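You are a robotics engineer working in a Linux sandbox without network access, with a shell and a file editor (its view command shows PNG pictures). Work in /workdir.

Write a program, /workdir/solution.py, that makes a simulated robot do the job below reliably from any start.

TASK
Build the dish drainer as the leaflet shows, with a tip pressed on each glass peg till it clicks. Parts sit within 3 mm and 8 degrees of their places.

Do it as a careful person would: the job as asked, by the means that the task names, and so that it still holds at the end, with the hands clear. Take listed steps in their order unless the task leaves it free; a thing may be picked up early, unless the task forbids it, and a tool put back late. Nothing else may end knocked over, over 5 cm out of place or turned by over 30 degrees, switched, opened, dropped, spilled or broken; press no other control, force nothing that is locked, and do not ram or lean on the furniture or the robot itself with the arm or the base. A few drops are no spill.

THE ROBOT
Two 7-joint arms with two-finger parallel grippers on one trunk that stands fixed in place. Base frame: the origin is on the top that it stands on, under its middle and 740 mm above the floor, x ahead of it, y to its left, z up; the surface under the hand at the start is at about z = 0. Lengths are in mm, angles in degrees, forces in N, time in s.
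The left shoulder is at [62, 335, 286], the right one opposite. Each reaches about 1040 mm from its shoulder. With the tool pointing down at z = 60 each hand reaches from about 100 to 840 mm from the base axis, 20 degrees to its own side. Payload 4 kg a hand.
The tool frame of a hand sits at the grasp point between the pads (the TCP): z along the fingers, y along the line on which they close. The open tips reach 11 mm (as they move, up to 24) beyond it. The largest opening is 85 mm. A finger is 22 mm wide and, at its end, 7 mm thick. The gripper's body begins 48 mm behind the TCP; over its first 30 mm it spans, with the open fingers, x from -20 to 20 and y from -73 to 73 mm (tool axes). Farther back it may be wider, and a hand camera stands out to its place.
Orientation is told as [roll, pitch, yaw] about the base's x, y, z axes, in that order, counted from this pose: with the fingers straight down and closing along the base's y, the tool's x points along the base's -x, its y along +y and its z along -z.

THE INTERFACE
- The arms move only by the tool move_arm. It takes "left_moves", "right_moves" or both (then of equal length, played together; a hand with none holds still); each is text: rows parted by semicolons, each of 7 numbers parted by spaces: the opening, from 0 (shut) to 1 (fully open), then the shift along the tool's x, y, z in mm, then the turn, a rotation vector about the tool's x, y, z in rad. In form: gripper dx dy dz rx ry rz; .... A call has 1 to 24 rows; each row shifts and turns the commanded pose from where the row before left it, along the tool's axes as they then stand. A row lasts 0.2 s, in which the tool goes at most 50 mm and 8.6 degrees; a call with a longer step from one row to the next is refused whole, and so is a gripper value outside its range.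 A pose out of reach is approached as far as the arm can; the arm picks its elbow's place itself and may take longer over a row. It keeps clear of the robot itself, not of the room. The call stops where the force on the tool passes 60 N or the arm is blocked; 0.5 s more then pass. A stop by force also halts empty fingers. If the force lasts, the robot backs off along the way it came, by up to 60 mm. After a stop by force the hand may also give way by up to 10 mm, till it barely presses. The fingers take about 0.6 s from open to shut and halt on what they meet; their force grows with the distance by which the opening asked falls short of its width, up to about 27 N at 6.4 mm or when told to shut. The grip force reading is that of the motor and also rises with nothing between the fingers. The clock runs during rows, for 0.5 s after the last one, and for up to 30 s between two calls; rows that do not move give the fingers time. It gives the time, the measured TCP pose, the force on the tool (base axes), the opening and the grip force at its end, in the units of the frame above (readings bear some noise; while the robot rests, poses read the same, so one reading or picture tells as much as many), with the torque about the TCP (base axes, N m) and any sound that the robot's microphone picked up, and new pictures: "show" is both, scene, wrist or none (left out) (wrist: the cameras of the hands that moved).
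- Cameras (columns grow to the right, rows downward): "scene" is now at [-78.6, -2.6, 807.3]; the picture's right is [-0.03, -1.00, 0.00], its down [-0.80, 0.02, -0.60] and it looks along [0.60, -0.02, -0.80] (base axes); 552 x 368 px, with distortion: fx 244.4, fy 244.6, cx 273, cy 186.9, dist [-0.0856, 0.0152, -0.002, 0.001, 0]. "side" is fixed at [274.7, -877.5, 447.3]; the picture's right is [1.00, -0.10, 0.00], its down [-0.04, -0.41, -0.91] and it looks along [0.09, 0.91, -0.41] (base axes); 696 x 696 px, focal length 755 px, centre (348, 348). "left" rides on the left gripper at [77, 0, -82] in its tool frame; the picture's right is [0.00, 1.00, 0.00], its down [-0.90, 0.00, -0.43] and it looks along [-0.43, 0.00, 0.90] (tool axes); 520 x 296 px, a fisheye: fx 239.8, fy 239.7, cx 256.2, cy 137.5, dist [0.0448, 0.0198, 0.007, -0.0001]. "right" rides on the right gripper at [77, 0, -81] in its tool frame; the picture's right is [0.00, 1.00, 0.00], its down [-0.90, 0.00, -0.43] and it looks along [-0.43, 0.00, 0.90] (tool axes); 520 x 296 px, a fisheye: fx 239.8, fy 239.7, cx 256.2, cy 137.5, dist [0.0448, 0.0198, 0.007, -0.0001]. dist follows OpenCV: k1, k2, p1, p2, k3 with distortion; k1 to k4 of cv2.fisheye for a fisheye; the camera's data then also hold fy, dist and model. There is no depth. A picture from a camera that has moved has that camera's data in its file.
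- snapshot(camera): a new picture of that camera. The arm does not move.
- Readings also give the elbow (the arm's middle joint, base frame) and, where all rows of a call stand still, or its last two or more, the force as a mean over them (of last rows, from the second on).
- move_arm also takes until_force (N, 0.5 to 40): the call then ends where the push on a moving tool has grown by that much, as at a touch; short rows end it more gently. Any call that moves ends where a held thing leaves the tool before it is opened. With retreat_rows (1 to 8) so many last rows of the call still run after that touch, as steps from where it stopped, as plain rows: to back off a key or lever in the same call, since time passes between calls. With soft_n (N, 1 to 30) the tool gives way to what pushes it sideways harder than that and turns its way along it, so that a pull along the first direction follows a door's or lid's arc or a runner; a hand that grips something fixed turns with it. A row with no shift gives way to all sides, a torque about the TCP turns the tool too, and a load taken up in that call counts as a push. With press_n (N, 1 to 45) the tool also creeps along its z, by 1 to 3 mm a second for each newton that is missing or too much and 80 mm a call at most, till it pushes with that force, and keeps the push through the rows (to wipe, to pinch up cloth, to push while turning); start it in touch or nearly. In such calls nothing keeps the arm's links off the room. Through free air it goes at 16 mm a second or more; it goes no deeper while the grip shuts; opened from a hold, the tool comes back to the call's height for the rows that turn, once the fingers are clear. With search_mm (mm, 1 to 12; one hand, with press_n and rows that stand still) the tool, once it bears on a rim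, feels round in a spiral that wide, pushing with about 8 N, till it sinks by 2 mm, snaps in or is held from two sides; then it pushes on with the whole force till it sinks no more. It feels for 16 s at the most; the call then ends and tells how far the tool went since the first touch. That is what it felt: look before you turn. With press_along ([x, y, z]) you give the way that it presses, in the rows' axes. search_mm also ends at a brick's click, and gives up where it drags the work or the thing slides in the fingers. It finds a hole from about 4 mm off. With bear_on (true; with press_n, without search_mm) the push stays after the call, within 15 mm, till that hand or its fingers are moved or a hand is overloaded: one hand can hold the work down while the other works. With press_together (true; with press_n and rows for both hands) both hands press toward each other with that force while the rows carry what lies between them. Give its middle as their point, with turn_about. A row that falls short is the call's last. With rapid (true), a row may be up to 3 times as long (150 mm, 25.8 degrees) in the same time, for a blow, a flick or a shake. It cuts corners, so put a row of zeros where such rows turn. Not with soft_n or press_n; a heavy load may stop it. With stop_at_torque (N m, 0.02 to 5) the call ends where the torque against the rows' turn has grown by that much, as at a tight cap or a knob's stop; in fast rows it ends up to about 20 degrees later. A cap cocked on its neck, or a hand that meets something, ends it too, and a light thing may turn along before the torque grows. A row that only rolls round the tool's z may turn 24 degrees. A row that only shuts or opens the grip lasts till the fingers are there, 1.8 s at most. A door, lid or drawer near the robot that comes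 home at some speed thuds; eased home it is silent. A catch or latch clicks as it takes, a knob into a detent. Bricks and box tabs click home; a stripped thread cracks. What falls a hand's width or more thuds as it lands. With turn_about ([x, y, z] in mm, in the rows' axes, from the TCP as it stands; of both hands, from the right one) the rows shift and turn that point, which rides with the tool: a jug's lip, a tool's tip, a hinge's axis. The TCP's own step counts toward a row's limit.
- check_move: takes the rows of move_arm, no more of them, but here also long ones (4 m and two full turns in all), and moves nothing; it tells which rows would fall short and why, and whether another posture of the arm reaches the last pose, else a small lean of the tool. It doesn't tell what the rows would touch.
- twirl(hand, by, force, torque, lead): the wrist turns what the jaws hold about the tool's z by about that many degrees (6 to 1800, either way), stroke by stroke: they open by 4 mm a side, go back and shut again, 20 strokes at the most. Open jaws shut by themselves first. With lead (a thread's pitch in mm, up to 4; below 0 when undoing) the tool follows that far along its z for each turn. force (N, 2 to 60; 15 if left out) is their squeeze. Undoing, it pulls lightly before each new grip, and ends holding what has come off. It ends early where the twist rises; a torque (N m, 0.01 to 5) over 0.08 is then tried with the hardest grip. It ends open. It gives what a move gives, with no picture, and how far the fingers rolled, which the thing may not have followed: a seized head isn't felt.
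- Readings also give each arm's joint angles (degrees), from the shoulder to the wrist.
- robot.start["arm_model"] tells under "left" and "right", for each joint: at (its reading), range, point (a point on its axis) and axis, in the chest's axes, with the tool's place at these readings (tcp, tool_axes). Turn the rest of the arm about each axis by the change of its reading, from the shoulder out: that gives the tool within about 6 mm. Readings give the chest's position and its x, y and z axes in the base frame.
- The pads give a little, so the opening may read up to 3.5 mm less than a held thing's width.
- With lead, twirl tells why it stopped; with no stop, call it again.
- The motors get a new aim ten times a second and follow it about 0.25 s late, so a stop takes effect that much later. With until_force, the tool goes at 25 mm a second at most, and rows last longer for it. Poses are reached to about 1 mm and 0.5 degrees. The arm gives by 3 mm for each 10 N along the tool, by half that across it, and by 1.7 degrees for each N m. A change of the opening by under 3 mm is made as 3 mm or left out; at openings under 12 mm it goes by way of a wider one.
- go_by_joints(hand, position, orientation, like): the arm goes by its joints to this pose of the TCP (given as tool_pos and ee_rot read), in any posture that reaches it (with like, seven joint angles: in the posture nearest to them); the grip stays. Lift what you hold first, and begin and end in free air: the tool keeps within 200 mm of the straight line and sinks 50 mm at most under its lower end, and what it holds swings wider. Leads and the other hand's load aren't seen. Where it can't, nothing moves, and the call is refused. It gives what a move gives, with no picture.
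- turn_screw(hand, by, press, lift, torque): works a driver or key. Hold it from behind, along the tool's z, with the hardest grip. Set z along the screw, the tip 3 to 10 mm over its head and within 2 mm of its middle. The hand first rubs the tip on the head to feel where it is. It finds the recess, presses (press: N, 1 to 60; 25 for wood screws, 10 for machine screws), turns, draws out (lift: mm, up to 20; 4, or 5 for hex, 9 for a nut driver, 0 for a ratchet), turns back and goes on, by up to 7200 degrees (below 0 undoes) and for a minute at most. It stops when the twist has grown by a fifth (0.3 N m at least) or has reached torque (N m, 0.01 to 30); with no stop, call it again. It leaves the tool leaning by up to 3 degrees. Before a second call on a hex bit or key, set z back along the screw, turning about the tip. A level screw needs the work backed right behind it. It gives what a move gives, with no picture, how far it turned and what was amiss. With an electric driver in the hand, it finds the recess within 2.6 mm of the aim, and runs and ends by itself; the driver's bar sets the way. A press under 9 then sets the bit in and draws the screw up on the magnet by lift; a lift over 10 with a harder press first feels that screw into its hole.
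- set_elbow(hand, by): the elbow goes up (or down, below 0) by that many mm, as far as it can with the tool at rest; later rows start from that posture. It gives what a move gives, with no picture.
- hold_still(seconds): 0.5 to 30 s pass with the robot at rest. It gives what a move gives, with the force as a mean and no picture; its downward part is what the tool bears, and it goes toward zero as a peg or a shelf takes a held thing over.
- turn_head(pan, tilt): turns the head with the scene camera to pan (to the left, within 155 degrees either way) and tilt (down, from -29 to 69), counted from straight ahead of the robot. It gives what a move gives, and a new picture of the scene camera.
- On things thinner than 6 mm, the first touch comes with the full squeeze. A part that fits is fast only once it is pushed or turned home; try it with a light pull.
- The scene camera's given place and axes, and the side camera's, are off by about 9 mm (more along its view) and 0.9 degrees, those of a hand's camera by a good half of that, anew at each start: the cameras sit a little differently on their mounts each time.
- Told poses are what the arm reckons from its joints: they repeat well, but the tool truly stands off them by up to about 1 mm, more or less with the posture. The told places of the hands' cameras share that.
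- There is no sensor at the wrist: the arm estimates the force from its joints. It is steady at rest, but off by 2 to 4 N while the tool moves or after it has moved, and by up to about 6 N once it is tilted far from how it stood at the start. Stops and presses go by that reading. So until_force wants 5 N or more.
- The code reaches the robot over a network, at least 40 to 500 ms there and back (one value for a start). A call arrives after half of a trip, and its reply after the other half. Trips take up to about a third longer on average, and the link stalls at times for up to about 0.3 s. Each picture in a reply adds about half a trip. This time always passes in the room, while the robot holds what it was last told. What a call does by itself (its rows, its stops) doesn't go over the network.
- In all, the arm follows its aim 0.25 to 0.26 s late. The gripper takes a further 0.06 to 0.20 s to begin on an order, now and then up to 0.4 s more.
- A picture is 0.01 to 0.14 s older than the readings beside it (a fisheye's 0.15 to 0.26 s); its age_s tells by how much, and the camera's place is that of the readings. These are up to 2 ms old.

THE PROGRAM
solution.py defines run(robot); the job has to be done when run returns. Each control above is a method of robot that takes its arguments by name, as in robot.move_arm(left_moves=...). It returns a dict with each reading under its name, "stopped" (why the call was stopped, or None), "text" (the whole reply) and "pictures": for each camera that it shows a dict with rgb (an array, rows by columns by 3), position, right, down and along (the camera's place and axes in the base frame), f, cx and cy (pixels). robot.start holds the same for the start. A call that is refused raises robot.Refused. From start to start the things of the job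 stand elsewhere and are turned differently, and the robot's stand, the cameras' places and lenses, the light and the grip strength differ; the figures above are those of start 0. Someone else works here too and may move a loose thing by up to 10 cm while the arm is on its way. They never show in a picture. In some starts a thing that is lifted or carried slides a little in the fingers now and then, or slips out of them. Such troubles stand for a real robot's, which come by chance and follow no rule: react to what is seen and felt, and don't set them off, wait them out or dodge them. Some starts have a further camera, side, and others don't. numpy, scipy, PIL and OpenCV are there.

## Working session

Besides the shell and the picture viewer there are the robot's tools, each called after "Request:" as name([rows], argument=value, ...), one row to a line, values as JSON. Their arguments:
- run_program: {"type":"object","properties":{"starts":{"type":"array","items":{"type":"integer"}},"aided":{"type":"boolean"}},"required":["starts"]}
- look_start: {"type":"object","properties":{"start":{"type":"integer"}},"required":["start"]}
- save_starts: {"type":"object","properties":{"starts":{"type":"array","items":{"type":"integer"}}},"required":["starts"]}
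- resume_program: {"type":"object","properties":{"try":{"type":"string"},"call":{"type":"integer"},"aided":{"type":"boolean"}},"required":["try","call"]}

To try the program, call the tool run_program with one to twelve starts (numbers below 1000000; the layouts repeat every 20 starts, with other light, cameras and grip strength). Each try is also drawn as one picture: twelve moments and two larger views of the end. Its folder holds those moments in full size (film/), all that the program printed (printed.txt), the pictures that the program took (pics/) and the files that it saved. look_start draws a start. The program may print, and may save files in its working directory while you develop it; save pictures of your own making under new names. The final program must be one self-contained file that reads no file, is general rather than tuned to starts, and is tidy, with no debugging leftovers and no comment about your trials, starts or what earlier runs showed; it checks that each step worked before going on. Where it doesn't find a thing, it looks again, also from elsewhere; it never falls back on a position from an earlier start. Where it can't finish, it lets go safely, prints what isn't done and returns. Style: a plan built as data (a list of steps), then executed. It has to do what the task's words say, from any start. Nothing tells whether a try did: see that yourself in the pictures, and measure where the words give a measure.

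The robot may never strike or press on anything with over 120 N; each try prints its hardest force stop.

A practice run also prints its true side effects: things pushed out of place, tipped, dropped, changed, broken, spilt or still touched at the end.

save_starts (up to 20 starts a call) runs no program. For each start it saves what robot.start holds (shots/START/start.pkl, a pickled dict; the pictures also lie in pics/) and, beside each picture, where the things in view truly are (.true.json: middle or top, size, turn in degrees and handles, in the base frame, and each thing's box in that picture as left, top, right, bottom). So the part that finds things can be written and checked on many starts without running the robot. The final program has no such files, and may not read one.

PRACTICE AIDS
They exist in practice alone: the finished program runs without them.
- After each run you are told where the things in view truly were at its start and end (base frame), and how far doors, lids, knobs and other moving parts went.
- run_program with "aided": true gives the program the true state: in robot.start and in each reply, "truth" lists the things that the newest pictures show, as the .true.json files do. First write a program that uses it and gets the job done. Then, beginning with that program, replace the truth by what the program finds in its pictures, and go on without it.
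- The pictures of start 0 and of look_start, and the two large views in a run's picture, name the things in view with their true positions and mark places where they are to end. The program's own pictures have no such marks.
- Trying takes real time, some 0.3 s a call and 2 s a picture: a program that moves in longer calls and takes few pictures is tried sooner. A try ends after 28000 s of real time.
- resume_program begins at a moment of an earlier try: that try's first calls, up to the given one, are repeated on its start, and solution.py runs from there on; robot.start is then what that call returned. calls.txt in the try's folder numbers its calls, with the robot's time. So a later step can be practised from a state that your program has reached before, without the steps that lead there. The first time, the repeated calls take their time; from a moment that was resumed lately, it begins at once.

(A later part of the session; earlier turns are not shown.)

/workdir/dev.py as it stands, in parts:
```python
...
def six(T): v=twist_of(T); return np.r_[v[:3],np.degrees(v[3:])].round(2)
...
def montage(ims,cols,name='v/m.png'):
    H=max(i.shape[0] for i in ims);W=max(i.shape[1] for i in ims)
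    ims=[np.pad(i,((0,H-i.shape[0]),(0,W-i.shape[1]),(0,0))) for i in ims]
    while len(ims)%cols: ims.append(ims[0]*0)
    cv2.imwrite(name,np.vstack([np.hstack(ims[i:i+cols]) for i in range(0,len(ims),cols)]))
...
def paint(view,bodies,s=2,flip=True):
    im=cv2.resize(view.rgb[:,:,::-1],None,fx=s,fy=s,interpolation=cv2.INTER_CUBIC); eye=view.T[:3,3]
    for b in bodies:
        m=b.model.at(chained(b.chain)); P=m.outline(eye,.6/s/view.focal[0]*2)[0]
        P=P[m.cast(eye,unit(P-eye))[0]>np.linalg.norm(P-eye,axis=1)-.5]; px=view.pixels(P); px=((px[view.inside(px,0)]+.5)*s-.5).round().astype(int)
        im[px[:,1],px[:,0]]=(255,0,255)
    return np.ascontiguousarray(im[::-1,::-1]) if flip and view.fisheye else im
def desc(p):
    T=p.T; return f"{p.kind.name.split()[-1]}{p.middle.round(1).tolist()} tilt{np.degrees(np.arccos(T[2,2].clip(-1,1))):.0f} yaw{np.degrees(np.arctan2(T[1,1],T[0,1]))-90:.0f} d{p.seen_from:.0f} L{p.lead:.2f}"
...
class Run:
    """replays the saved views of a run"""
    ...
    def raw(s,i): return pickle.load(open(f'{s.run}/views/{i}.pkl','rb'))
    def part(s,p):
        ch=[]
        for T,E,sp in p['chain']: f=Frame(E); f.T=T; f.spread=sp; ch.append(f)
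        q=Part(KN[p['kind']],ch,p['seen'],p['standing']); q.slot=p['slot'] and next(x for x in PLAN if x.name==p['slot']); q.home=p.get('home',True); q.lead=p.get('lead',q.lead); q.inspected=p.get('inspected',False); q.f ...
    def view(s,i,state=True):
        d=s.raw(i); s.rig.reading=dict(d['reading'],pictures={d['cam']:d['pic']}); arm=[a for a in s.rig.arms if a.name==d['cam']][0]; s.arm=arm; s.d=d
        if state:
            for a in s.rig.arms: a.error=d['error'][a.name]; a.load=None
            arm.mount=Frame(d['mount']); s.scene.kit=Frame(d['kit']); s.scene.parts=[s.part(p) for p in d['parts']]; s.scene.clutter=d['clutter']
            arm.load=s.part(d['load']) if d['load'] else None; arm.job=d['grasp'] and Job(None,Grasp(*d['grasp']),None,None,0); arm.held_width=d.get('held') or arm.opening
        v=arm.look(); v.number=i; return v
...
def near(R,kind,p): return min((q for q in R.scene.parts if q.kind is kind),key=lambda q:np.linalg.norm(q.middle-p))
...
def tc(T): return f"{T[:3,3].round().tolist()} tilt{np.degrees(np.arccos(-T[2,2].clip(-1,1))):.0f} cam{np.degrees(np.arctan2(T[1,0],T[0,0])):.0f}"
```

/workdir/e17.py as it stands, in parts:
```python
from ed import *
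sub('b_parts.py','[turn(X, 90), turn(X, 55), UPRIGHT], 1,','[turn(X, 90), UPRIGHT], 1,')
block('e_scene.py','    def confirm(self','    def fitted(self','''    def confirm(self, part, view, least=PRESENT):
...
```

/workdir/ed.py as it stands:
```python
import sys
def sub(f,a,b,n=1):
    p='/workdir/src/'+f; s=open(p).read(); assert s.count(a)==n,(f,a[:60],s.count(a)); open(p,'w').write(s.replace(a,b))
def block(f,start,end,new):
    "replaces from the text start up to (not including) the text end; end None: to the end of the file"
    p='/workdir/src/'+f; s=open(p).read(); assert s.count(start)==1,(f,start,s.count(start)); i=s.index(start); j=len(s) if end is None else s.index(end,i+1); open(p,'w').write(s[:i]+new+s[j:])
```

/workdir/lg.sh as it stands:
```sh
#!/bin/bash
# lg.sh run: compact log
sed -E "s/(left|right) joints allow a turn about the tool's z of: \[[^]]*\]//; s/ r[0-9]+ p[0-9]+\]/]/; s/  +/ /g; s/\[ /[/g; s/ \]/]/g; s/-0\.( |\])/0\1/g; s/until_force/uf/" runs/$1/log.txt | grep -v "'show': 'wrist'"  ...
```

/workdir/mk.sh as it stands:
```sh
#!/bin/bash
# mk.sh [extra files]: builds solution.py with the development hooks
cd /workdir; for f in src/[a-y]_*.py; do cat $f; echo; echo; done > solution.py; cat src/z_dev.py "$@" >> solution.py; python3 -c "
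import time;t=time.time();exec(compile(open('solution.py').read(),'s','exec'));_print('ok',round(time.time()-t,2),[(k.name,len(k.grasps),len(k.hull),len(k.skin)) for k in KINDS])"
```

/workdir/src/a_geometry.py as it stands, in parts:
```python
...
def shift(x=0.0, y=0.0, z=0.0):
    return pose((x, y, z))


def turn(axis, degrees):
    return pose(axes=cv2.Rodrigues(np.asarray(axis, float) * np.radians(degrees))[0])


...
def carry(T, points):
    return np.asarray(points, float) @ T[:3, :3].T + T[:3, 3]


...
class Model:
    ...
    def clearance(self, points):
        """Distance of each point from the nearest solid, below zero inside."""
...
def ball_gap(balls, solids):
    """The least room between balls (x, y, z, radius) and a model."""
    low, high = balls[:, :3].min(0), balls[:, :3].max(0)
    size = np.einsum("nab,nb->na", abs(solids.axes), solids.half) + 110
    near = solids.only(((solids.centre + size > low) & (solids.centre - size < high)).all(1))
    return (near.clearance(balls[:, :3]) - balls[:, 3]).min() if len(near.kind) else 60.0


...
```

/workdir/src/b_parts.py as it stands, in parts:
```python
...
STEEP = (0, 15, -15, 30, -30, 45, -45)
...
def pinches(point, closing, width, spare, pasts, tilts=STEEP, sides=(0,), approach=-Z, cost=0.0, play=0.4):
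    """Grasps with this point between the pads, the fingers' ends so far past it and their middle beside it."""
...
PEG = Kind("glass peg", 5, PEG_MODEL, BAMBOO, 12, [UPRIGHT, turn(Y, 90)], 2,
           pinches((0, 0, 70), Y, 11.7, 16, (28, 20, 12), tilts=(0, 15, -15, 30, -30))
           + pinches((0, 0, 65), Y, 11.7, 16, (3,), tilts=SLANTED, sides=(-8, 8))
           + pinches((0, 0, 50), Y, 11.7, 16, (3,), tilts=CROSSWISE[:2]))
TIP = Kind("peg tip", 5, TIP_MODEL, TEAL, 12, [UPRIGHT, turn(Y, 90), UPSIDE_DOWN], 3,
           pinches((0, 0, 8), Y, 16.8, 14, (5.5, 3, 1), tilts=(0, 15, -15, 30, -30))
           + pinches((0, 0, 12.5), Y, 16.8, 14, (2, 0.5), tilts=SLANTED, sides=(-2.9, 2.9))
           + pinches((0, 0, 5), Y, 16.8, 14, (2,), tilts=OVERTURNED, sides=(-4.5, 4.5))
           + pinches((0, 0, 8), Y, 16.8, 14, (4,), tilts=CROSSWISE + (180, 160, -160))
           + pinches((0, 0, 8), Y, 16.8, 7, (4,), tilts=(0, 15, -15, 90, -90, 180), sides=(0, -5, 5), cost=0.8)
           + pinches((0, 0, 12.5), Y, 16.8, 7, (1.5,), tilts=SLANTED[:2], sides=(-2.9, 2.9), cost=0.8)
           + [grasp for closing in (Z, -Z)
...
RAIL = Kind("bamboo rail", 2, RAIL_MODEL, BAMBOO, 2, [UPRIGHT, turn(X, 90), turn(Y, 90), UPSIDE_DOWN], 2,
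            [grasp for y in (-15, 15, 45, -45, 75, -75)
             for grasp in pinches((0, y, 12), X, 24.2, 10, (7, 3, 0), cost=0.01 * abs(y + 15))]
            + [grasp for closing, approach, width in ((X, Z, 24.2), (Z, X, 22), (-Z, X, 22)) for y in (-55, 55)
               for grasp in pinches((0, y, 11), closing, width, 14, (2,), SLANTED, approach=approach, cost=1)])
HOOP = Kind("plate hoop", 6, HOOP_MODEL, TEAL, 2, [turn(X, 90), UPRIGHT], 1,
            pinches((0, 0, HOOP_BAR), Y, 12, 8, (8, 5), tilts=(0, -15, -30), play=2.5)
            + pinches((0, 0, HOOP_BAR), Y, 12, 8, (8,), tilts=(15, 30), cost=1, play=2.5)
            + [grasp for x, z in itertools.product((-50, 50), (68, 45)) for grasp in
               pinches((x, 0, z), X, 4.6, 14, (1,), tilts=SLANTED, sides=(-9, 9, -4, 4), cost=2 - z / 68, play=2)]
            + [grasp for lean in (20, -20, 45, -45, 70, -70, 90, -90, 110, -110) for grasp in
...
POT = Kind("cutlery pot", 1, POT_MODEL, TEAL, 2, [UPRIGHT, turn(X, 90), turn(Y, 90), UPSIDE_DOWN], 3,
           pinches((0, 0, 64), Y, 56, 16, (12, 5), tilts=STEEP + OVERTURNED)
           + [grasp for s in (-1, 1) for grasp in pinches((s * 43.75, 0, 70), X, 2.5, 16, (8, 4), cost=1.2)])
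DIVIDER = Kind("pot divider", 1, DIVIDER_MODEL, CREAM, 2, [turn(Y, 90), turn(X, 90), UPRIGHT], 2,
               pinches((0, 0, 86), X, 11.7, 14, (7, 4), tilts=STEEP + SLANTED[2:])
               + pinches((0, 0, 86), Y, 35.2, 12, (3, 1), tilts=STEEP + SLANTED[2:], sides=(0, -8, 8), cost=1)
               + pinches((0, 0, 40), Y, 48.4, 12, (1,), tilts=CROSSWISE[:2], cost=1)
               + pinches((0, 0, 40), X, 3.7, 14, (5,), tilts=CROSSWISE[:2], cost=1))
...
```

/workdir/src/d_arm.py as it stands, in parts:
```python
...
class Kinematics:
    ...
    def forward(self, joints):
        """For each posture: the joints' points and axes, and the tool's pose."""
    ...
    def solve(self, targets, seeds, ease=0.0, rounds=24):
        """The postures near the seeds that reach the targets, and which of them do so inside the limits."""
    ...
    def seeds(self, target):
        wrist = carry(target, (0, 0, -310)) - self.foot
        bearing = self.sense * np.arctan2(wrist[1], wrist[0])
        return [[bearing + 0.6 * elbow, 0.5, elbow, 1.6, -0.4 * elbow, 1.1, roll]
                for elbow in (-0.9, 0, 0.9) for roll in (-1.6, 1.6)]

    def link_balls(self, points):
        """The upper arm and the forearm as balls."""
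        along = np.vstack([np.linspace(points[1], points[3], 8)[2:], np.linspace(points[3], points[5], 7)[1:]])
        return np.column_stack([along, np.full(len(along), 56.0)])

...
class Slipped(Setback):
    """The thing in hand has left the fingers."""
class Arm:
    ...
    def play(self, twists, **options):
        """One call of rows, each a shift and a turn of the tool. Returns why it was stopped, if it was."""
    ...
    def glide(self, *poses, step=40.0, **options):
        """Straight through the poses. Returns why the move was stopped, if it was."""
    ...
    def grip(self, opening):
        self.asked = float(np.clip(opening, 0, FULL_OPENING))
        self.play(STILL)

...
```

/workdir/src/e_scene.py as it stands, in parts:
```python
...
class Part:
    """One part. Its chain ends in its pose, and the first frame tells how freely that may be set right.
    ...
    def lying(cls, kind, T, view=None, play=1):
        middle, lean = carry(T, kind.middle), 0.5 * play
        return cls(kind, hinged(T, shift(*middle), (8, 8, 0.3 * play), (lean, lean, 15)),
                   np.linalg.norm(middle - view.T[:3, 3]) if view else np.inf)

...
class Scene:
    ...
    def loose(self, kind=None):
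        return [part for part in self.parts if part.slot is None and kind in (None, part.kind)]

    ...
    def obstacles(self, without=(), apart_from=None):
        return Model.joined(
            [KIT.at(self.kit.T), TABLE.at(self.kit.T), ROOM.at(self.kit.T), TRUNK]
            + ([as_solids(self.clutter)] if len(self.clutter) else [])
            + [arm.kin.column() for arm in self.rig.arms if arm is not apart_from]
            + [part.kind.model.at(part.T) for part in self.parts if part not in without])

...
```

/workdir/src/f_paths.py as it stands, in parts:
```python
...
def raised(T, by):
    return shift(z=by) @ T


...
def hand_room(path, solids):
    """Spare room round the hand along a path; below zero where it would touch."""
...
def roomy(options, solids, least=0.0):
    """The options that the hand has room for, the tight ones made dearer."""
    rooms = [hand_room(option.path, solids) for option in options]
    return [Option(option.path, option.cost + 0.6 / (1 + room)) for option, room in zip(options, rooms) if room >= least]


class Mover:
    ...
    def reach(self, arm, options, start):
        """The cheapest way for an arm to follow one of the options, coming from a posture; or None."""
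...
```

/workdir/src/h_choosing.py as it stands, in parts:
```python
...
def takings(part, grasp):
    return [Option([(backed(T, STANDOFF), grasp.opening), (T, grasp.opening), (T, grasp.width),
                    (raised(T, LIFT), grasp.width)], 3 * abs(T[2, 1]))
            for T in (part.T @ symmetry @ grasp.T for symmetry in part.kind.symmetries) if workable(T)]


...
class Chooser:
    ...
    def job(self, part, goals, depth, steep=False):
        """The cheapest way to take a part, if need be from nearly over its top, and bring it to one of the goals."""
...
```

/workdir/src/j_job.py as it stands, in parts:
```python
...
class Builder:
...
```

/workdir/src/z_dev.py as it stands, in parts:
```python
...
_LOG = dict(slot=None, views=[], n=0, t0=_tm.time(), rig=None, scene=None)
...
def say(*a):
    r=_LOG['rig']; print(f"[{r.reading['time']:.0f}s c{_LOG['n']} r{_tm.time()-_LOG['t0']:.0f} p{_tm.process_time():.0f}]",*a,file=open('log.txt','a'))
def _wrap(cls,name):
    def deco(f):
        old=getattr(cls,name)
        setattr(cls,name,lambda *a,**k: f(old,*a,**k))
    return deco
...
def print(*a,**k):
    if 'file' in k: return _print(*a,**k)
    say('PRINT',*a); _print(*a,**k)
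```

```bash
cd /workdir && export OMP_NUM_THREADS=1 OPENBLAS_NUM_THREADS=1; cat > t42.py <<'EOF'
from dev import *
R=Run('015_start45'); i=next(i for i in range(20,R.n) if sum(bool(p['slot']) for p in R.raw(i)['parts'])>=5); v=R.view(i); R.arm.load=None
sc=R.scene; p=near(R,TIP,(198,-413,10)); solids=sc.obstacles(without=[p]); print(six(sc.kit.T),[desc(q) for q in sc.loose() if not q.standing and np.linalg.norm(q.middle-p.middle)<200],sc.clutter.round()[:,:2].tolist())
for k,g in enumerate(TIP.grasps):
    t=roomy(takings(p,g),solids)
    for o in t:
        res=[]
        for arm in R.rig.arms:
            kin=arm.kin; seeds=np.array(kin.seeds(o.path[0][0])); q,ok=kin.solve(np.repeat([o.path[1][0]],len(seeds),0),seeds,0.5,24)
            gaps=[ball_gap(kin.link_balls(kin.forward(x[None])[0][0]),sc.obstacles(apart_from=arm)) for x in q[ok]]
            res.append((int(ok.sum()),round(max(gaps)) if gaps else None))
        print(k,tc(o.path[1][0]),round(hand_room(o.path,solids),1),res)
print([np.degrees(a.kin.limits).round().tolist() for a in R.rig.arms][0])
EOF
python3 t42.py | head -50; grep -E "job.*-41[0-9]" runs/015_start45/log.txt | head -5
```

```text
[385.2  -39.58  -0.71  -0.06   0.25  -0.15] ['tip[200.3, -323.4, 10.5] tilt0 yaw-0 d400 L-0.01', 'tip[155.0, -376.1, 10.7] tilt0 yaw-0 d284 L0.26', 'tip[198.0, -413.1, 10.6] tilt0 yaw-0 d282 L0.27'] [[248.0, -671.0], [248.0, -662.0], [248.0, -636.0], [262.0, -598.0], [283.0, -666.0], [283.0, -662.0], [263.0, -635.0], [263.0, -599.0], [267.0, -587.0], [280.0, -552.0], [291.0, -671.0], [289.0, -662.0], [305.0, -599.0], [288.0, -552.0], [330.0, -688.0], [329.0, -686.0], [317.0, -610.0], [318.0, -555.0], [357.0, -685.0], [343.0, -662.0], [343.0, -600.0], [339.0, -587.0], [363.0, -686.0], [378.0, -629.0], [363.0, -595.0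], [387.0, -585.0], [406.0, -688.0], [396.0, -680.0], [411.0, -641.0], [410.0, -636.0], [396.0, -602.0], [389.0, -587.0], [413.0, -685.0], [413.0, -643.0], [413.0, -637.0], [422.0, -588.0], [420.0, -587.0], [441.0, -696.0], [440.0, -640.0], [440.0, -637.0], [444.0, -588.0], [445.0, -587.0], [479.0, -688.0], [475.0, -687.0]]
0 [198.0, -413.0, 27.0] tilt0 cam180 0.5 [(0, None), (0, None)]
0 [198.0, -413.0, 27.0] tilt0 cam-0 0.5 [(0, None), (0, None)]
1 [198.0, -413.0, 29.0] tilt0 cam180 0.5 [(0, None), (0, None)]
1 [198.0, -413.0, 29.0] tilt0 cam-0 0.5 [(0, None), (0, None)]
4 [198.0, -413.0, 31.0] tilt0 cam180 0.5 [(0, None), (0, None)]
4 [198.0, -413.0, 31.0] tilt0 cam-0 0.5 [(0, None), (0, None)]
5 [203.0, -413.0, 29.0] tilt15 cam-180 0.1 [(0, None), (0, None)]
6 [203.0, -413.0, 29.0] tilt15 cam0 0.1 [(0, None), (0, None)]
13 [198.0, -413.0, 28.0] tilt0 cam180 0.5 [(0, None), (0, None)]
13 [198.0, -413.0, 28.0] tilt0 cam-0 0.5 [(0, None), (0, None)]
14 [193.0, -413.0, 28.0] tilt0 cam-0 3.2 [(0, None), (0, None)]
15 [193.0, -413.0, 28.0] tilt0 cam180 3.2 [(0, None), (0, None)]
18 [183.0, -422.0, 26.0] tilt45 cam30 0.5 [(0, None), (0, None)]
19 [186.0, -420.0, 31.0] tilt45 cam30 2.5 [(0, None), (0, None)]
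20 [186.0, -420.0, 31.0] tilt45 cam-150 2.5 [(0, None), (0, None)]
21 [183.0, -422.0, 26.0] tilt45 cam-150 0.5 [(0, None), (0, None)]
25 [184.0, -421.0, 28.0] tilt55 cam30 2.4 [(0, None), (0, None)]
38 [198.0, -413.0, 29.0] tilt15 cam-180 1.9 [(0, None), (0, None)]
39 [198.0, -413.0, 29.0] tilt15 cam0 1.9 [(0, None), (0, None)]
41 [182.0, -422.0, 28.0] tilt45 cam30 1.6 [(0, None), (0, None)]
42 [185.0, -420.0, 32.0] tilt45 cam30 3.8 [(0, None), (0, None)]
43 [185.0, -420.0, 32.0] tilt45 cam-150 3.8 [(0, None), (0, None)]
44 [182.0, -422.0, 28.0] tilt45 cam-150 1.6 [(0, None), (0, None)]
49 [180.0, -424.0, 24.0] tilt55 cam30 0.1 [(0, None), (0, None)]
50 [183.0, -422.0, 29.0] tilt55 cam30 3.5 [(0, None), (0, None)]
53 [182.0, -422.0, 27.0] tilt45 cam30 0.9 [(0, None), (0, None)]
54 [186.0, -420.0, 31.0] tilt45 cam30 3.3 [(0, None), (0, None)]
55 [186.0, -420.0, 31.0] tilt45 cam-150 3.3 [(0, None), (0, None)]
56 [182.0, -422.0, 27.0] tilt45 cam-150 0.9 [(0, None), (0, None)]
[[-175.0, 175.0], [-126.0, 126.0], [-175.0, 175.0], [2.0, 145.0], [-175.0, 175.0], [-117.0, 117.0], [-175.0, 175.0]]
[550s c218 r1770 p112] job 0.3s tip[200.0, -410.0, 10.4] tilt0 yaw0 d282 L0.27 None
[550s c218 r1776 p118] job 3.4s tip[200.0, -410.0, 10.4] tilt0 yaw0 d282 L0.27 None
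[643s c251 r1979 p140] job 1.8s tip[197.6, -415.8, 10.5] tilt0 yaw-0 d176 L0.47 None
[643s c251 r1987 p148] job 5.7s tip[197.6, -415.8, 10.5] tilt0 yaw-0 d176 L0.47 None
[711s c278 r2156 p157] job 2.0s tip[197.6, -415.8, 10.5] tilt0 yaw-0 d176 L0.47 None
```

```bash
cd /workdir && export OMP_NUM_THREADS=1 OPENBLAS_NUM_THREADS=1; cat > e22.py <<'EOF'
from ed import *
sub('b_parts.py','''           + pinches((0, 0, 8), Y, 16.8, 7, (4,), tilts=(0, 15, -15, 90, -90, 180), sides=(0, -5, 5), cost=0.8)
''','''           + pinches((0, 0, 9), Y, 16.8, 7, (3,), tilts=STEEP[:5] + (90, -90, 180), sides=(0, -5, 5), cost=0.8)
''')
EOF
PYTHONPATH=. python3 e22.py; python3 t42.py | grep -v "(0, None), (0, None)" | cut -c1-200 | tail -n +2 | head; cat > t43.py <<'EOF'
from dev import *
# map of upright tips: direct / staged / none
R=Run(sys.argv[1]); i=next(i for i in range(20,R.n) if sum(bool(p['slot']) for p in R.raw(i)['parts'])>=5); v=R.view(i); R.arm.load=None
sc=R.scene; sc.parts=[p for p in sc.parts if p.standing]; ch=Chooser(R.rig,sc,R.mover); print(six(sc.kit.T))
rest=TIP.rests[int(sys.argv[2])]
for x in (110,135,160,185,199):
    row=''
    for y in range(-440,-180,30):
        T=shift(x,y,0)@turn(Z,int(sys.argv[3]))@rest; T[2,3]-=carry(T,TIP.hull)[:,2].min(); p=Part.lying(TIP,T)
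        if sc.obstacles().clearance(carry(T,TIP.hull)+(0,0,1)).min()<0: row+='#'; continue
        solids=sc.obstacles(); ok=False
        for g in TIP.grasps:
            t=roomy(takings(p,g),solids)
            a=[arm.name[0] for arm in R.rig.arms if t and R.mover.reach(arm,t,arm.joints)]
            if a: ok=a[0]; break
        row+=ok or '.'
    print(x,row,flush=True)
EOF
python3 t43.py 015_start41 0 0 > o1.txt & python3 t43.py 015_start41 1 90 > o2.txt; wait; paste o1.txt o2.txt
```

```text
56 [204.0, -413.0, 30.0] tilt30 cam-180 2.7 [(0, None), (6, 60)]
[[-175.0, 175.0], [-126.0, 126.0], [-175.0, 175.0], [2.0, 145.0], [-175.0, 175.0], [-117.0, 117.0], [-175.0, 175.0]]
[385.47 -38.79   0.08   0.1    0.05  -0.06]	[385.47 -38.79   0.08   0.1    0.05  -0.06]
110 llr##llll	110 rrr##.lll
135 lllllllll	135 rrrrlllll
160 lllllllll	160 rrrllllll
185 lllllllll	185 lllllllll
199 rrrllllll	199 rrrllllll
```

```bash
cd /workdir && cat > exp/drop.py <<'EOF'

# ---- drop test
_rng=np.random.default_rng(_START); _dropped=set(); _LOG['limit']=3600
_KEEP=globals().get('_KEEP',('peg','rail','hoop','pot','divider'))
_und=Builder.undone
Builder.undone=lambda s:[x for x in _und(s) if x.name.split()[0] in _KEEP]
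@_wrap(Builder,'carry_out')
def _(old,s,slot): _LOG['step']=slot; return old(s,slot)
@_wrap(Handler,'take')
def _(old,s,job):
    old(s,job); slot=_LOG['step']; a=job.pick.arm
    if slot.name in _dropped or slot.kind is RAIL or not (job.part.standing or slot.kind in (POT,TIP)): return
    _dropped.add(slot.name)
    if _rng.random()<0.45:
        up=raised(a.aim,55); to=(job.place.path[1][0]-up)[:3,3]*(1,1,0)
        a.glide(up,shift(*to*_rng.uniform(0.1,0.8))@up)
    say('DROP',slot.name,(a.T@a.load.T)[:3,3].round())
    a.grip(a.opening+8); a.play(np.zeros((6,6))); a.glide(raised(a.aim,25)); a.grip(0)
    raise Slipped('dropped')
@_wrap(Scene,'update')
def _(old,s,view,*a,**k):
    r=old(s,view,*a,**k)
    tr=[f"{t['name'].split()[-1]}{[int(x) for x in t['centre']]}t{t['tilt']}" for t in s.rig.reading.get('truth') or [] if t['name'] in ('glass peg','plate hoop','pot divider','cutlery pot') and t['tilt']>8]
    if tr!=_LOG.get('tr') and tr: say('    truth',*tr)
    _LOG['tr']=tr or _LOG.get('tr'); return r
EOF
./mk.sh exp/drop.py
```

```text
Traceback (most recent call last):
  File "<string>", line 2, in <module>
    import time;t=time.time();exec(compile(open('solution.py').read(),'s','exec'));_print('ok',round(time.time()-t,2),[(k.name,len(k.grasps),len(k.hull),len(k.skin)) for k in KINDS])
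                              ~~~~^^^^^^^^^^^^^^^^^^^^^^^^^^^^^^^^^^^^^^^^^^^^^^^^
  File "s", line 2335, in <module>
  File "numpy/random/_generator.pyx", line 5082, in numpy.random._generator.default_rng
  File "numpy/random/_pcg64.pyx", line 123, in numpy.random._pcg64.PCG64.__init__
  File "numpy/random/bit_generator.pyx", line 535, in numpy.random.bit_generator.BitGenerator.__init__
  File "numpy/random/bit_generator.pyx", line 315, in numpy.random.bit_generator.SeedSequence.__init__
  File "numpy/random/bit_generator.pyx", line 389, in numpy.random.bit_generator.SeedSequence.get_assembled_entropy
  File "numpy/random/bit_generator.pyx", line 140, in numpy.random.bit_generator._coerce_to_uint32_array
  File "numpy/random/bit_generator.pyx", line 70, in numpy.random.bit_generator._int_to_uint32_array
ValueError: expected non-negative integer
```

Request:
run_program(starts=[40,43], aided=true)

```text
start 40: the program ran to its end; ended at 2012 s after 785 calls; force stops 0; side effects: none; picture: runs/017_start40/film.png
truly, at the start (base frame, mm): bamboo rail middle [180.0, 143.0, 11.0], turned 85.0 degrees; bamboo rail middle [292.0, 308.0, 22.0], turned -90.0 degrees; plate hoop middle [415.0, 392.0, 60.0], turned -90.0 degrees; plate hoop middle [415.0, 358.0, 60.0], turned -90.0 degrees; plate hoop middle [415.0, 324.0, 60.0], turned -90.0 degrees; plate hoop middle [415.0, 290.0, 60.0], turned -90.0 degrees; plate hoop middle [415.0, 256.0, 60.0], turned -90.0 degrees; plate hoop middle [415.0, 222.0, 60.0], turned -90.0 degrees; glass peg middle [463.0, -190.0, 60.0], turned -90.0 degrees; glass peg middle [463.0, -237.0, 60.0], turned -90.0 degrees; glass peg middle [463.0, -284.0, 60.0], turned -90.0 degrees; glass peg middle [463.0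, -331.0, 60.0], turned -90.0 degrees; glass peg middle [463.0, -378.0, 60.0], turned -90.0 degrees; cutlery pot middle [372.0, -249.0, 50.0], turned -94.0 degrees; pot divider middle [358.0, -335.0, 58.0], turned -90.0 degrees; peg tip middle [239.0, -427.0, 8.0], turned 2.0 degrees
truly, at the end (base frame, mm): bamboo rail middle [405.0, 51.0, 32.0], turned 89.0 degrees; bamboo rail middle [305.0, 52.0, 32.0], turned -91.0 degrees; plate hoop middle [355.0, 98.0, 70.0], turned -91.0 degrees; plate hoop middle [355.0, 67.0, 70.0], turned -91.0 degrees; plate hoop middle [385.0, 221.0, 15.0], turned -96.0 degrees; plate hoop middle [354.0, 36.0, 70.0], turned -91.0 degrees; plate hoop middle [354.0, 5.0, 70.0], turned -91.0 degrees; plate hoop middle [353.0, -26.0, 70.0], turned -90.0 degrees; glass peg middle [464.0, 136.0, 70.0], turned -44.0 degrees; glass peg middle [463.0, 72.0, 70.0], turned -75.0 degrees; glass peg middle [462.0, 8.0, 70.0], turned -76.0 degrees; glass peg middle [462.0, -56.0, 70.0], turned -110.0 degrees; glass peg middle [461.0, -120.0, 70.0], turned -34.0 degrees; cutlery pot middle [354.0, -102.0, 60.0], turned -90.0 degrees; pot divider middle [353.0, -102.0, 72.0], turned -90.0 degrees; peg tip middle [239.0, -427.0, 8.0], turned 2.0 degrees
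peg 1: dropped
peg 2: dropped
peg 3: dropped
peg 4: dropped
peg 5: dropped
hoop 1: dropped
hoop 2: dropped
hoop 3: dropped
hoop 4: dropped
hoop 5: dropped
hoop 6: no hand gets at a plate hoop
hoop 6: no hand gets at a plate hoop
hoop 6: no hand gets at a plate hoop
hoop 6: no hand gets at a plate hoop
hoop 6: no hand gets at a plate hoop
hoop 6: no hand gets at a plate hoop
hoop 6: no hand gets at a plate hoop
hoop 6: no hand gets at a plate hoop
pot: dropped
divider: dropped
hoop 6: no hand gets at a plate hoop
hoop 6: no hand gets at a plate hoop
hoop 6: no hand gets at a plate hoop
hoop 6: no hand gets at a plate hoop
hoop 6: no hand gets at a plate hoop
hoop 6: no hand gets at a plate hoop
hoop 6: no hand gets at a plate hoop
hoop 6: no hand gets at a plate hoop
hoop 6: no hand gets at a plate hoop
hoop 6: no hand gets at a plate hoop
hoop 6: no hand gets at a plate hoop
hoop 6: no hand gets at a plate hoop
hoop 6: no hand gets at a plate hoop
hoop 6: no hand gets at a plate hoop
hoop 6: no hand gets at a plate hoop
hoop 6: no hand gets at a plate hoop
Not done: hoop 6

start 43: the program ran to its end; ended at 2578 s after 983 calls; force stops 0; side effects: none; picture: runs/017_start43/film.png
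truly, at the start (base frame, mm): bamboo rail middle [153.0, 609.0, 11.0], turned -76.0 degrees; bamboo rail middle [296.0, 571.0, 22.0], turned -109.0 degrees; plate hoop middle [415.0, 642.0, 60.0], turned -90.0 degrees; plate hoop middle [415.0, 607.0, 60.0], turned -90.0 degrees; plate hoop middle [415.0, 573.0, 60.0], turned -90.0 degrees; plate hoop middle [415.0, 539.0, 60.0], turned -90.0 degrees; plate hoop middle [415.0, 505.0, 60.0], turned -90.0 degrees; plate hoop middle [415.0, 471.0, 60.0], turned -90.0 degrees; glass peg middle [463.0, 60.0, 60.0], turned -90.0 degrees; glass peg middle [463.0, 13.0, 60.0], turned -90.0 degrees; glass peg middle [463.0, -34.0, 60.0], turned -90.0 degrees; glass peg middle [463.0, -81.0, 60.0], turned -90.0 degrees; glass peg middle [463.0, -128.0, 60.0], turned -90.0 degrees; cutlery pot middle [369.0, -9.0, 50.0], turned 92.0 degrees; pot divider middle [358.0, -85.0, 58.0], turned -90.0 degrees; peg tip middle [227.0, -86.0, 21.0], turned -97.0 degrees
truly, at the end (base frame, mm): bamboo rail middle [306.0, 302.0, 32.0], turned 90.0 degrees; bamboo rail middle [406.0, 302.0, 32.0], turned -90.0 degrees; plate hoop middle [357.0, 349.0, 70.0], turned -90.0 degrees; plate hoop middle [356.0, 318.0, 70.0], turned -90.0 degrees; plate hoop middle [356.0, 288.0, 70.0], turned -90.0 degrees; plate hoop middle [356.0, 254.0, 70.0], turned -90.0 degrees; plate hoop middle [356.0, 223.0, 70.0], turned -90.0 degrees; plate hoop middle [369.0, 280.0, 40.0], turned -2.0 degrees; glass peg middle [464.0, 388.0, 70.0], turned -25.0 degrees; glass peg middle [464.0, 260.0, 70.0], turned 6.0 degrees; glass peg middle [464.0, 324.0, 70.0], turned -87.0 degrees; glass peg middle [464.0, 196.0, 70.0], turned -77.0 degrees; glass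 peg middle [464.0, 132.0, 70.0], turned -90.0 degrees; cutlery pot middle [356.0, 148.0, 60.0], turned 90.0 degrees; pot divider middle [357.0, 147.0, 72.0], turned 90.0 degrees; peg tip middle [227.0, -86.0, 21.0], turned -97.0 degrees
peg 1: dropped
peg 2: dropped
peg 4: dropped
peg 5: dropped
rail 1: the bamboo rail slipped out of the left hand
hoop 1: dropped
hoop 2: dropped
hoop 2: the plate hoop is not seen seated
hoop 2: the fingers missed the plate hoop
hoop 2: the plate hoop does not go in
hoop 3: dropped
hoop 4: dropped
hoop 5: dropped
hoop 5: things are not as they were last seen round the plate hoop
hoop 6: no hand gets at a plate hoop
hoop 6: the plate hoop is not seen seated
pot: dropped
divider: dropped
hoop 6: no hand gets at a plate hoop
hoop 6: no hand gets at a plate hoop
hoop 6: no hand gets at a plate hoop
hoop 6: no hand gets at a plate hoop
hoop 6: no hand gets at a plate hoop
hoop 6: no hand gets at a plate hoop
hoop 6: no hand gets at a plate hoop
hoop 6: no hand gets at a plate hoop
hoop 6: no hand gets at a plate hoop
hoop 6: no hand gets at a plate hoop
hoop 6: no hand gets at a plate hoop
hoop 6: no hand gets at a plate hoop
hoop 6: no hand gets at a plate hoop
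hoop 6: no hand gets at a plate hoop
hoop 6: no hand gets at a plate hoop
hoop 6: no hand gets at a plate hoop
Not done: hoop 6
```

```bash
cd /workdir; cat > dl.sh <<'EOF'
#!/bin/bash
./lg.sh $1 ${4:-170} | sed -n "/===== $2/,/===== ${3:-XXX}/p" | grep -vE " mv |align|! move|gauge|taken|search done; missing \[\]" | sed -E 's/\([0-9.]+s\)//; s/^\[([0-9]+)s c([0-9]+)\]/\1 c\2/; s/job [0-9.]+s/job/; s/([0-9])\.[0-9]([],])/\1\2/g; s/, /,/g'
EOF
chmod +x dl.sh; ./dl.sh 017_start40 "peg 1" "rail 1" | cut -c1-130 | grep -E "=====|DROP|truth|SET|job|PRINT"; ./dl.sh 017_start40 "hoop 1" "pot" | head -75
```

```text
118 c25 ===== peg 1
123 c26 job peg[462,-189,59] tilt0 yaw0 d0 L1.00 right g0 cost0.57 pick tilt0 cam-60 place tilt0 cam0
141 c34 DROP peg 1 [463. -192. 52.]
147 c38 PRINT peg 1: dropped
158 c43 job peg[462,-189,59] tilt1 yaw0 d0 L1.00 right g0 cost0.49 pick tilt1 cam-60 place tilt0 cam0
200 c64 ===== peg 2
202 c65 job peg[462,-236,59] tilt0 yaw0 d0 L1.00 right g0 cost0.51 pick tilt0 cam-60 place tilt0 cam-30
220 c73 DROP peg 2 [462. -238. 51.]
226 c77 PRINT peg 2: dropped
236 c82 job peg[461,-238,59] tilt1 yaw0 d0 L1.00 right g0 cost0.42 pick tilt1 cam-60 place tilt0 cam-30
276 c103 ===== peg 3
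279 c104 job peg[462,-283,59] tilt0 yaw0 d0 L1.00 right g0 cost0.42 pick tilt0 cam-60 place tilt0 cam-30
295 c112 DROP peg 3 [463. -285. 51.]
301 c116 PRINT peg 3: dropped
313 c121 job peg[462,-284,59] tilt0 yaw0 d0 L1.00 right g0 cost0.47 pick tilt0 cam-60 place tilt0 cam-30
355 c142 ===== peg 4
357 c143 job peg[462,-330,59] tilt0 yaw0 d0 L1.00 right g0 cost0.39 pick tilt0 cam-60 place tilt0 cam-30
375 c152 DROP peg 4 [464. -169. 106.]
382 c156 PRINT peg 4: dropped
397 c161 job peg[464,-168,59] tilt1 yaw0 d212 L0.28 right g0 cost0.30 pick tilt1 cam60 place tilt0 cam60
440 c183 ===== peg 5
443 c184 job peg[462,-377,59] tilt0 yaw0 d0 L1.00 right g0 cost0.33 pick tilt0 cam0 place tilt0 cam60
459 c192 DROP peg 5 [464. -378. 51.]
465 c196 PRINT peg 5: dropped
474 c201 job peg[464,-378,59] tilt0 yaw0 d0 L1.00 right g0 cost0.29 pick tilt0 cam0 place tilt0 cam60
517 c223 ===== rail 1
650 c285 ===== hoop 1
652 c286 job hoop[414,222,59] tilt0 yaw0 d0 L1.00 right g0 cost0.80 pick tilt0 cam0 place tilt0 cam0
663 c290 view 53 
671 c294 DROP hoop 1 [416. 223. 51.]
677 c298 PRINT hoop 1: dropped
684 c302 view 54  +hoop[415,219,59] tilt2 yaw-0 d0 L1.00;
686 c303 job hoop[415,219,59] tilt2 yaw-0 d0 L1.00 right g0 cost0.53 pick tilt2 cam-0 place tilt0 cam0
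692 c306 view 55 
726 c323 misfit hoop 1 [58] [-0.2 1.] 0.94
726 c323 ===== hoop 2
728 c324 job hoop[414,256,59] tilt0 yaw0 d0 L1.00 right g0 cost1.09 pick tilt0 cam0 place tilt0 cam-0
735 c326 view 59 
746 c331 DROP hoop 2 [383. 126. 105.]
752 c335 PRINT hoop 2: dropped
759 c339 view 60  +hoop[372,83,41] tilt91 yaw-269 d246 L0.55;
759 c339 truth hoop[373,83,41]t90
768 c340 job hoop[372,83,41] tilt91 yaw-269 d246 L0.55 left g62 cost5.62 pick tilt41 cam-77 place tilt55 cam-90
786 c347 view 61 
846 c366 misfit hoop 2 [64] [-0.2 2] 0.81
846 c366 ===== hoop 3
848 c367 job hoop[414,290,59] tilt0 yaw0 d0 L1.00 left g0 cost0.82 pick tilt0 cam0 place tilt0 cam0
860 c371 view 65 
869 c375 DROP hoop 3 [416. 291. 52.]
875 c379 PRINT hoop 3: dropped
883 c383 view 66  +hoop[414,285,59] tilt2 yaw-0 d0 L1.00;
885 c384 job hoop[414,285,59] tilt2 yaw-0 d0 L1.00 left g0 cost0.53 pick tilt2 cam-0 place tilt0 cam0
891 c387 view 67 
925 c404 misfit hoop 3 [70] [-1.5 0] 0.85
925 c404 ===== hoop 4
927 c405 job hoop[414,324,59] tilt0 yaw0 d0 L1.00 left g0 cost0.61 pick tilt0 cam0 place tilt0 cam-0
932 c407 view 71 
942 c412 DROP hoop 4 [404. 274. 106.]
948 c416 PRINT hoop 4: dropped
956 c420 view 72  +hoop[385,219,15] tilt87 yaw-17 d325 L0.06;
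956 c420 truth hoop[385,222,15]t88
968 c424 view 73  -hoop[385,220,15] tilt87 yaw-9 d195 L0.06; +hoop[385,220,15] tilt87 yaw-11 d195 L0.22;
982 c428 view 74 
986 c429 job hoop[385,221,15] tilt88 yaw0 d196 L0.43 None
986 c429 job hoop[385,221,15] tilt88 yaw0 d196 L0.43 None
986 c429 job hoop[414,358,59] tilt0 yaw0 d0 L1.00 left g0 cost0.56 pick tilt0 cam0 place tilt0 cam-0
996 c433 view 75 
1046 c458 misfit hoop 4 [80] [-2.2 0] 0.81
1046 c458 ===== hoop 5
1048 c459 job hoop[385,221,15] tilt88 yaw0 d196 L0.43 None
1048 c459 job hoop[385,221,15] tilt88 yaw0 d196 L0.43 None
1048 c459 job hoop[414,392,59] tilt0 yaw0 d0 L1.00 left g0 cost0.63 pick tilt0 cam0 place tilt0 cam-0
1055 c461 view 81 
1064 c465 DROP hoop 5 [415. 387. 51.]
1069 c469 PRINT hoop 5: dropped
1077 c473 view 82  +hoop[414,389,59] tilt5 yaw-0 d0 L1.00;
1080 c474 job hoop[385,221,15] tilt88 yaw0 d196 L0.43 None
1080 c474 job hoop[385,221,15] tilt88 yaw0 d196 L0.43 None
1080 c474 job hoop[414,389,59] tilt5 yaw-0 d0 L1.00 left g0 cost0.76 pick tilt5 cam-0 place tilt0 cam-0
1088 c477 view 83 
1122 c494 misfit hoop 5 [86] [-1.4 0] 0.84
1122 c494 ===== hoop 6
1124 c495 job hoop[385,221,15] tilt88 yaw0 d196 L0.43 None
1124 c495 job hoop[385,221,15] tilt88 yaw0 d196 L0.43 None
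1124 c495 PRINT hoop 6: no hand gets at a plate hoop
1136 c500 view 87  -hoop[384,220,14] tilt87 yaw-10 d195 L0.00; +hoop[373,215,48] tilt127 yaw-1 d177 L0.15;
1149 c504 view 88  -hoop[376,215,48] tilt127 yaw-6 d164 L0.15; +hoop[385,221,15] tilt88 yaw-5 d195 L0.24;
1162 c508 view 89  -hoop[385,221,15] tilt87 yaw-12 d196 L0.24; +hoop[385,221,15] tilt87 yaw-13 d195 L0.43;
1168 c509 job hoop[385,221,15] tilt87 yaw-13 d195 L0.43 None
1168 c509 job hoop[385,221,15] tilt87 yaw-13 d195 L0.43 None
1168 c509 PRINT hoop 6: no hand gets at a plate hoop
1181 c514 view 90 
1193 c518 view 91  -hoop[384,221,15] tilt87 yaw-13 d195 L0.23; +hoop[384,221,15] tilt87 yaw-13 d195 L0.79;
1199 c519 job hoop[384,221,15] tilt87 yaw-13 d195 L0.79 None
1199 c519 job hoop[384,221,15] tilt87 yaw-13 d195 L0.79 None
1199 c519 PRINT hoop 6: no hand gets at a plate hoop
1219 c527 view 92 
1223 c528 job hoop[385,220,15] tilt87 yaw-4 d184 L0.29 None
1223 c528 job hoop[385,220,15] tilt87 yaw-4 d184 L0.29 None
1223 c528 PRINT hoop 6: no hand gets at a plate hoop
1236 c533 view 93  -hoop[385,221,15] tilt87 yaw-1 d182 L0.00; +hoop[385,221,15] tilt87 yaw-1 d182 L0.43;
```

```bash
cd /workdir && tail -1 runs/017_start40/log.txt | cut -c1-60; ./dl.sh 017_start43 "peg 1" "rail 1" | cut -c1-130 | grep -E "DROP|truth|SET|job|PRINT"; ./dl.sh 017_start43 "hoop 1" "pot" | grep -v "view [0-9]* $" | cut -c1-150 | head -90
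```

```text
[2012s c784 r3532 p450] PRINT Not done: hoop 6
130 c29 job peg[463,59,59] tilt0 yaw-0 d0 L1.00 left g0 cost0.88 pick tilt0 cam-60 place tilt0 cam-0
153 c39 DROP peg 1 [464. 59. 51.]
158 c43 PRINT peg 1: dropped
168 c48 job peg[463,59,59] tilt1 yaw-0 d0 L1.00 left g0 cost0.33 pick tilt1 cam-60 place tilt0 cam-0
210 c70 job peg[463,12,59] tilt0 yaw-0 d0 L1.00 left g0 cost0.40 pick tilt0 cam-60 place tilt0 cam-30
227 c79 DROP peg 2 [463. 47. 106.]
233 c83 PRINT peg 2: dropped
240 c87 truth peg[496,-2,17]t90
272 c98 job peg[494,-0,16] tilt90 yaw-56 d183 L0.36 None
272 c98 job peg[494,-0,16] tilt90 yaw-56 d183 L0.36 None
272 c98 job peg[494,-0,16] tilt90 yaw-56 d183 L0.36 None
272 c98 job peg[463,-34,59] tilt0 yaw-0 d0 L1.00 left g0 cost0.47 pick tilt0 cam60 place tilt0 cam60
320 c122 job peg[494,-0,16] tilt90 yaw-56 d183 L0.36 None
320 c122 job peg[494,-0,16] tilt90 yaw-56 d183 L0.36 None
320 c122 job peg[494,-0,16] tilt90 yaw-56 d183 L0.36 left g19 cost3.07 pick tilt7 cam-56 place tilt0 cam-90
342 c130 SET_DOWN [356. 271. 47.]
368 c144 truth peg[358,272,27]t90
372 c145 job peg[357,271,26] tilt89 yaw-270 d183 L0.25 left g21 cost2.67 pick tilt34 cam-90 place tilt55 cam60
420 c169 job peg[463,-81,59] tilt0 yaw-0 d0 L1.00 left g0 cost0.54 pick tilt0 cam60 place tilt0 cam60
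437 c178 DROP peg 4 [463. -81. 51.]
442 c182 PRINT peg 4: dropped
451 c187 job peg[463,-81,59] tilt1 yaw-0 d0 L1.00 left g0 cost0.51 pick tilt1 cam60 place tilt0 cam60
492 c209 job peg[463,-128,59] tilt0 yaw-0 d0 L1.00 left g0 cost0.45 pick tilt0 cam-0 place tilt0 cam30
508 c217 DROP peg 5 [464. -127. 51.]
513 c221 PRINT peg 5: dropped
523 c226 job peg[463,-128,59] tilt0 yaw-0 d0 L1.00 left g0 cost0.37 pick tilt0 cam30 place tilt0 cam30
768 c345 ===== hoop 1
770 c346 job hoop[415,471,59] tilt0 yaw-0 d0 L1.00 left g0 cost0.46 pick tilt0 cam-0 place tilt0 cam-0
787 c355 DROP hoop 1 [378. 313. 105.]
793 c359 PRINT hoop 1: dropped
804 c363 truth hoop[371,279,41]t90
812 c365 view 67  +hoop[364,231,84] tilt169 yaw3 d200 L0.34;
819 c366 job hoop[364,231,84] tilt169 yaw3 d200 L0.34 None
819 c366 job hoop[364,231,84] tilt169 yaw3 d200 L0.34 None
819 c366 job hoop[415,505,59] tilt0 yaw-0 d0 L1.00 left g0 cost0.68 pick tilt0 cam-0 place tilt0 cam-0
828 c369 FORGET hoop[364,231,84] tilt169 yaw3 d200 L0.34
828 c369 view 68  -hoop[364,231,84] tilt169 yaw3 d200 L0.34; +hoop[377,251,42] tilt114 yaw-223 d344 L0.02;
865 c386 misfit hoop 1 [71] [-0.8 2.] 0.81
865 c386 ===== hoop 2
873 c390 FORGET hoop[377,251,42] tilt114 yaw-223 d344 L0.02
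873 c390 view 72  -hoop[377,251,42] tilt114 yaw-223 d344 L0.02;
873 c390 truth hoop[369,280,40]t90
898 c396 view 74  +hoop[363,276,46] tilt94 yaw-76 d272 L0.09;
917 c402 view 75  -hoop[365,280,45] tilt95 yaw-77 d192 L0.09; +hoop[370,277,49] tilt105 yaw-36 d188 L0.02;
934 c407 view 76  -hoop[369,279,49] tilt103 yaw-53 d180 L0.02; +hoop[376,275,26] tilt74 yaw35 d201 L0.25;
941 c408 job hoop[376,275,26] tilt74 yaw35 d201 L0.25 None
941 c408 job hoop[376,275,26] tilt74 yaw35 d201 L0.25 None
941 c408 job hoop[415,539,59] tilt0 yaw-0 d0 L1.00 left g0 cost0.80 pick tilt0 cam-0 place tilt0 cam-0
962 c417 DROP hoop 2 [392. 424. 106.]
968 c421 PRINT hoop 2: dropped
975 c425 truth hoop[390,392,38]t75 hoop[369,280,40]t90
983 c427 view 79  +hoop[356,238,72] tilt21 yaw0 d0 L1.00;
988 c429 misfit hoop 2 [80] [5.8 20] 0.52
996 c431 misfit hoop 2 [80,81] [6.1 20] 0.57
996 c431 PRINT hoop 2: the plate hoop is not seen seated
999 c432 job hoop[376,275,26] tilt74 yaw35 d201 L0.25 None
999 c432 job hoop[376,275,26] tilt74 yaw35 d201 L0.25 None
999 c432 job hoop[356,238,71] tilt21 yaw-0 d0 L1.00 left g46 cost3.04 pick tilt24 cam-90 place tilt45 cam-90
1019 c441 PRINT hoop 2: the fingers missed the plate hoop
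1020 c442 job hoop[376,275,26] tilt74 yaw35 d201 L0.25 None
1020 c442 job hoop[376,275,26] tilt74 yaw35 d201 L0.25 None
1028 c446 FORGET hoop[357,238,72] tilt21 yaw-0 d0 L0.00
1028 c446 view 83  -hoop[357,238,72] tilt21 yaw-0 d0 L0.00; +hoop[392,316,75] tilt128 yaw-184 d181 L0.13;
1035 c447 job hoop[376,275,26] tilt74 yaw35 d201 L0.25 None
1040 c449 FORGET hoop[392,316,75] tilt128 yaw-184 d181 L0.13
1040 c449 view 84  -hoop[392,316,75] tilt128 yaw-184 d181 L0.13;
1050 c452 view 85  +hoop[390,391,36] tilt74 yaw-2 d253 L0.83;
1060 c453 job hoop[376,275,26] tilt74 yaw35 d201 L0.25 None
1060 c453 job hoop[390,391,36] tilt74 yaw-2 d253 L0.83 left g58 cost3.75 pick tilt19 cam-91 place tilt55 cam-90
1210 c530 PRINT hoop 2: the plate hoop does not go in
1210 c530 SET_DOWN [338. 376. 66.]
1235 c541 job hoop[376,275,26] tilt74 yaw35 d201 L0.25 None
1245 c545 truth hoop[392,396,37]t74 hoop[369,280,40]t90
1249 c546 job hoop[376,275,26] tilt74 yaw35 d201 L0.25 None
1249 c546 job hoop[392,395,37] tilt75 yaw-179 d182 L0.96 left g41 cost3.59 pick tilt30 cam90 place tilt45 cam90
1300 c568 misfit hoop 2 [114] [0.6 1] 0.87
1300 c568 ===== hoop 3
1302 c569 job hoop[376,275,26] tilt74 yaw35 d201 L0.25 None
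1302 c569 job hoop[376,275,26] tilt74 yaw35 d201 L0.25 None
1302 c569 job hoop[415,573,59] tilt0 yaw-0 d0 L1.00 left g0 cost0.70 pick tilt0 cam-0 place tilt0 cam0
1310 c572 truth hoop[369,280,40]t90
1318 c576 DROP hoop 3 [416. 574. 50.]
1324 c580 PRINT hoop 3: dropped
1330 c584 view 116  +hoop[416,576,59] tilt1 yaw-0 d0 L1.00;
1332 c585 job hoop[376,275,26] tilt74 yaw35 d201 L0.25 None
1332 c585 job hoop[376,275,26] tilt74 yaw35 d201 L0.25 None
1332 c585 job hoop[416,576,59] tilt1 yaw-0 d0 L1.00 left g0 cost0.64 pick tilt1 cam-0 place tilt0 cam0
1370 c605 misfit hoop 3 [120] [-1.4 1] 0.91
1370 c605 ===== hoop 4
1372 c606 job hoop[376,275,26] tilt74 yaw35 d201 L0.25 None
1372 c606 job hoop[376,275,26] tilt74 yaw35 d201 L0.25 None
1372 c606 job hoop[415,607,59] tilt0 yaw-0 d0 L1.00 left g0 cost0.96 pick tilt0 cam-0 place tilt0 cam-0
1386 c612 DROP hoop 4 [416. 606. 50.]
1392 c616 PRINT hoop 4: dropped
1403 c620 view 122  +hoop[415,605,59] tilt4 yaw-0 d0 L1.00;
1405 c621 job hoop[376,275,26] tilt74 yaw35 d201 L0.25 None
1405 c621 job hoop[376,275,26] tilt74 yaw35 d201 L0.25 None
1405 c621 job hoop[415,605,59] tilt4 yaw-0 d0 L1.00 left g0 cost1.34 pick tilt4 cam-0 place tilt0 cam-0
1446 c641 misfit hoop 4 [126] [-1.3 0] 0.89
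1446 c641 ===== hoop 5
1448 c642 job hoop[376,275,26] tilt74 yaw35 d201 L0.25 None
1448 c642 job hoop[376,275,26] tilt74 yaw35 d201 L0.25 None
1448 c642 job hoop[415,641,59] tilt0 yaw-0 d0 L1.00 left g0 cost0.67 pick tilt0 cam-0 place tilt0 cam0
1454 c644 truth hoop[368,280,40]t90
1462 c648 DROP hoop 5 [417. 643. 50.]
1467 c652 PRINT hoop 5: dropped
1475 c656 view 128  +hoop[415,631,57] tilt21 yaw-0 d0 L1.00;
1477 c657 job hoop[376,275,26] tilt74 yaw35 d201 L0.25 None
1477 c657 job hoop[376,275,26] tilt74 yaw35 d201 L0.25 None
1477 c657 job hoop[415,631,57] tilt21 yaw-0 d0 L1.00 left g0 cost1.87 pick tilt21 cam-0 place tilt0 cam0
1486 c661 PRINT hoop 5: things are not as they were last seen round the plate hoop
1487 c662 job hoop[376,275,26] tilt74 yaw35 d201 L0.25 None
1487 c662 job hoop[376,275,26] tilt74 yaw35 d201 L0.25 None
1487 c662 job hoop[413,622,57] tilt20 yaw-0 d0 L1.00 left g0 cost1.62 pick tilt20 cam0 place tilt0 cam0
1559 c701 misfit hoop 5 [139] [-1.6 0] 0.86
1559 c701 ===== hoop 6
```

```bash
cd /workdir && cat > sv.py <<'EOF'
from dev import *
# sv.py run:view ... : shows raw views with the loose non-standing parts painted
ims=[]; Rs={}
for a in sys.argv[1:]:
    run,i=a.split(':'); R=Rs.setdefault(run,Run(run)); v=R.view(int(i))
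    im=paint(v,[p.body for p in R.scene.loose() if not p.standing and p.kind in (HOOP,PEG,DIVIDER)][:0],1); cv2.putText(im,a,(5,290),0,.45,(0,255,255),1); ims.append(im)
montage(ims,3)
EOF
python3 sv.py 017_start40:73 017_start40:74 017_start40:60 017_start43:66 017_start43:67 017_start43:74 017_start43:75 017_start43:76 017_start43:78
```

```text
(no output)
```

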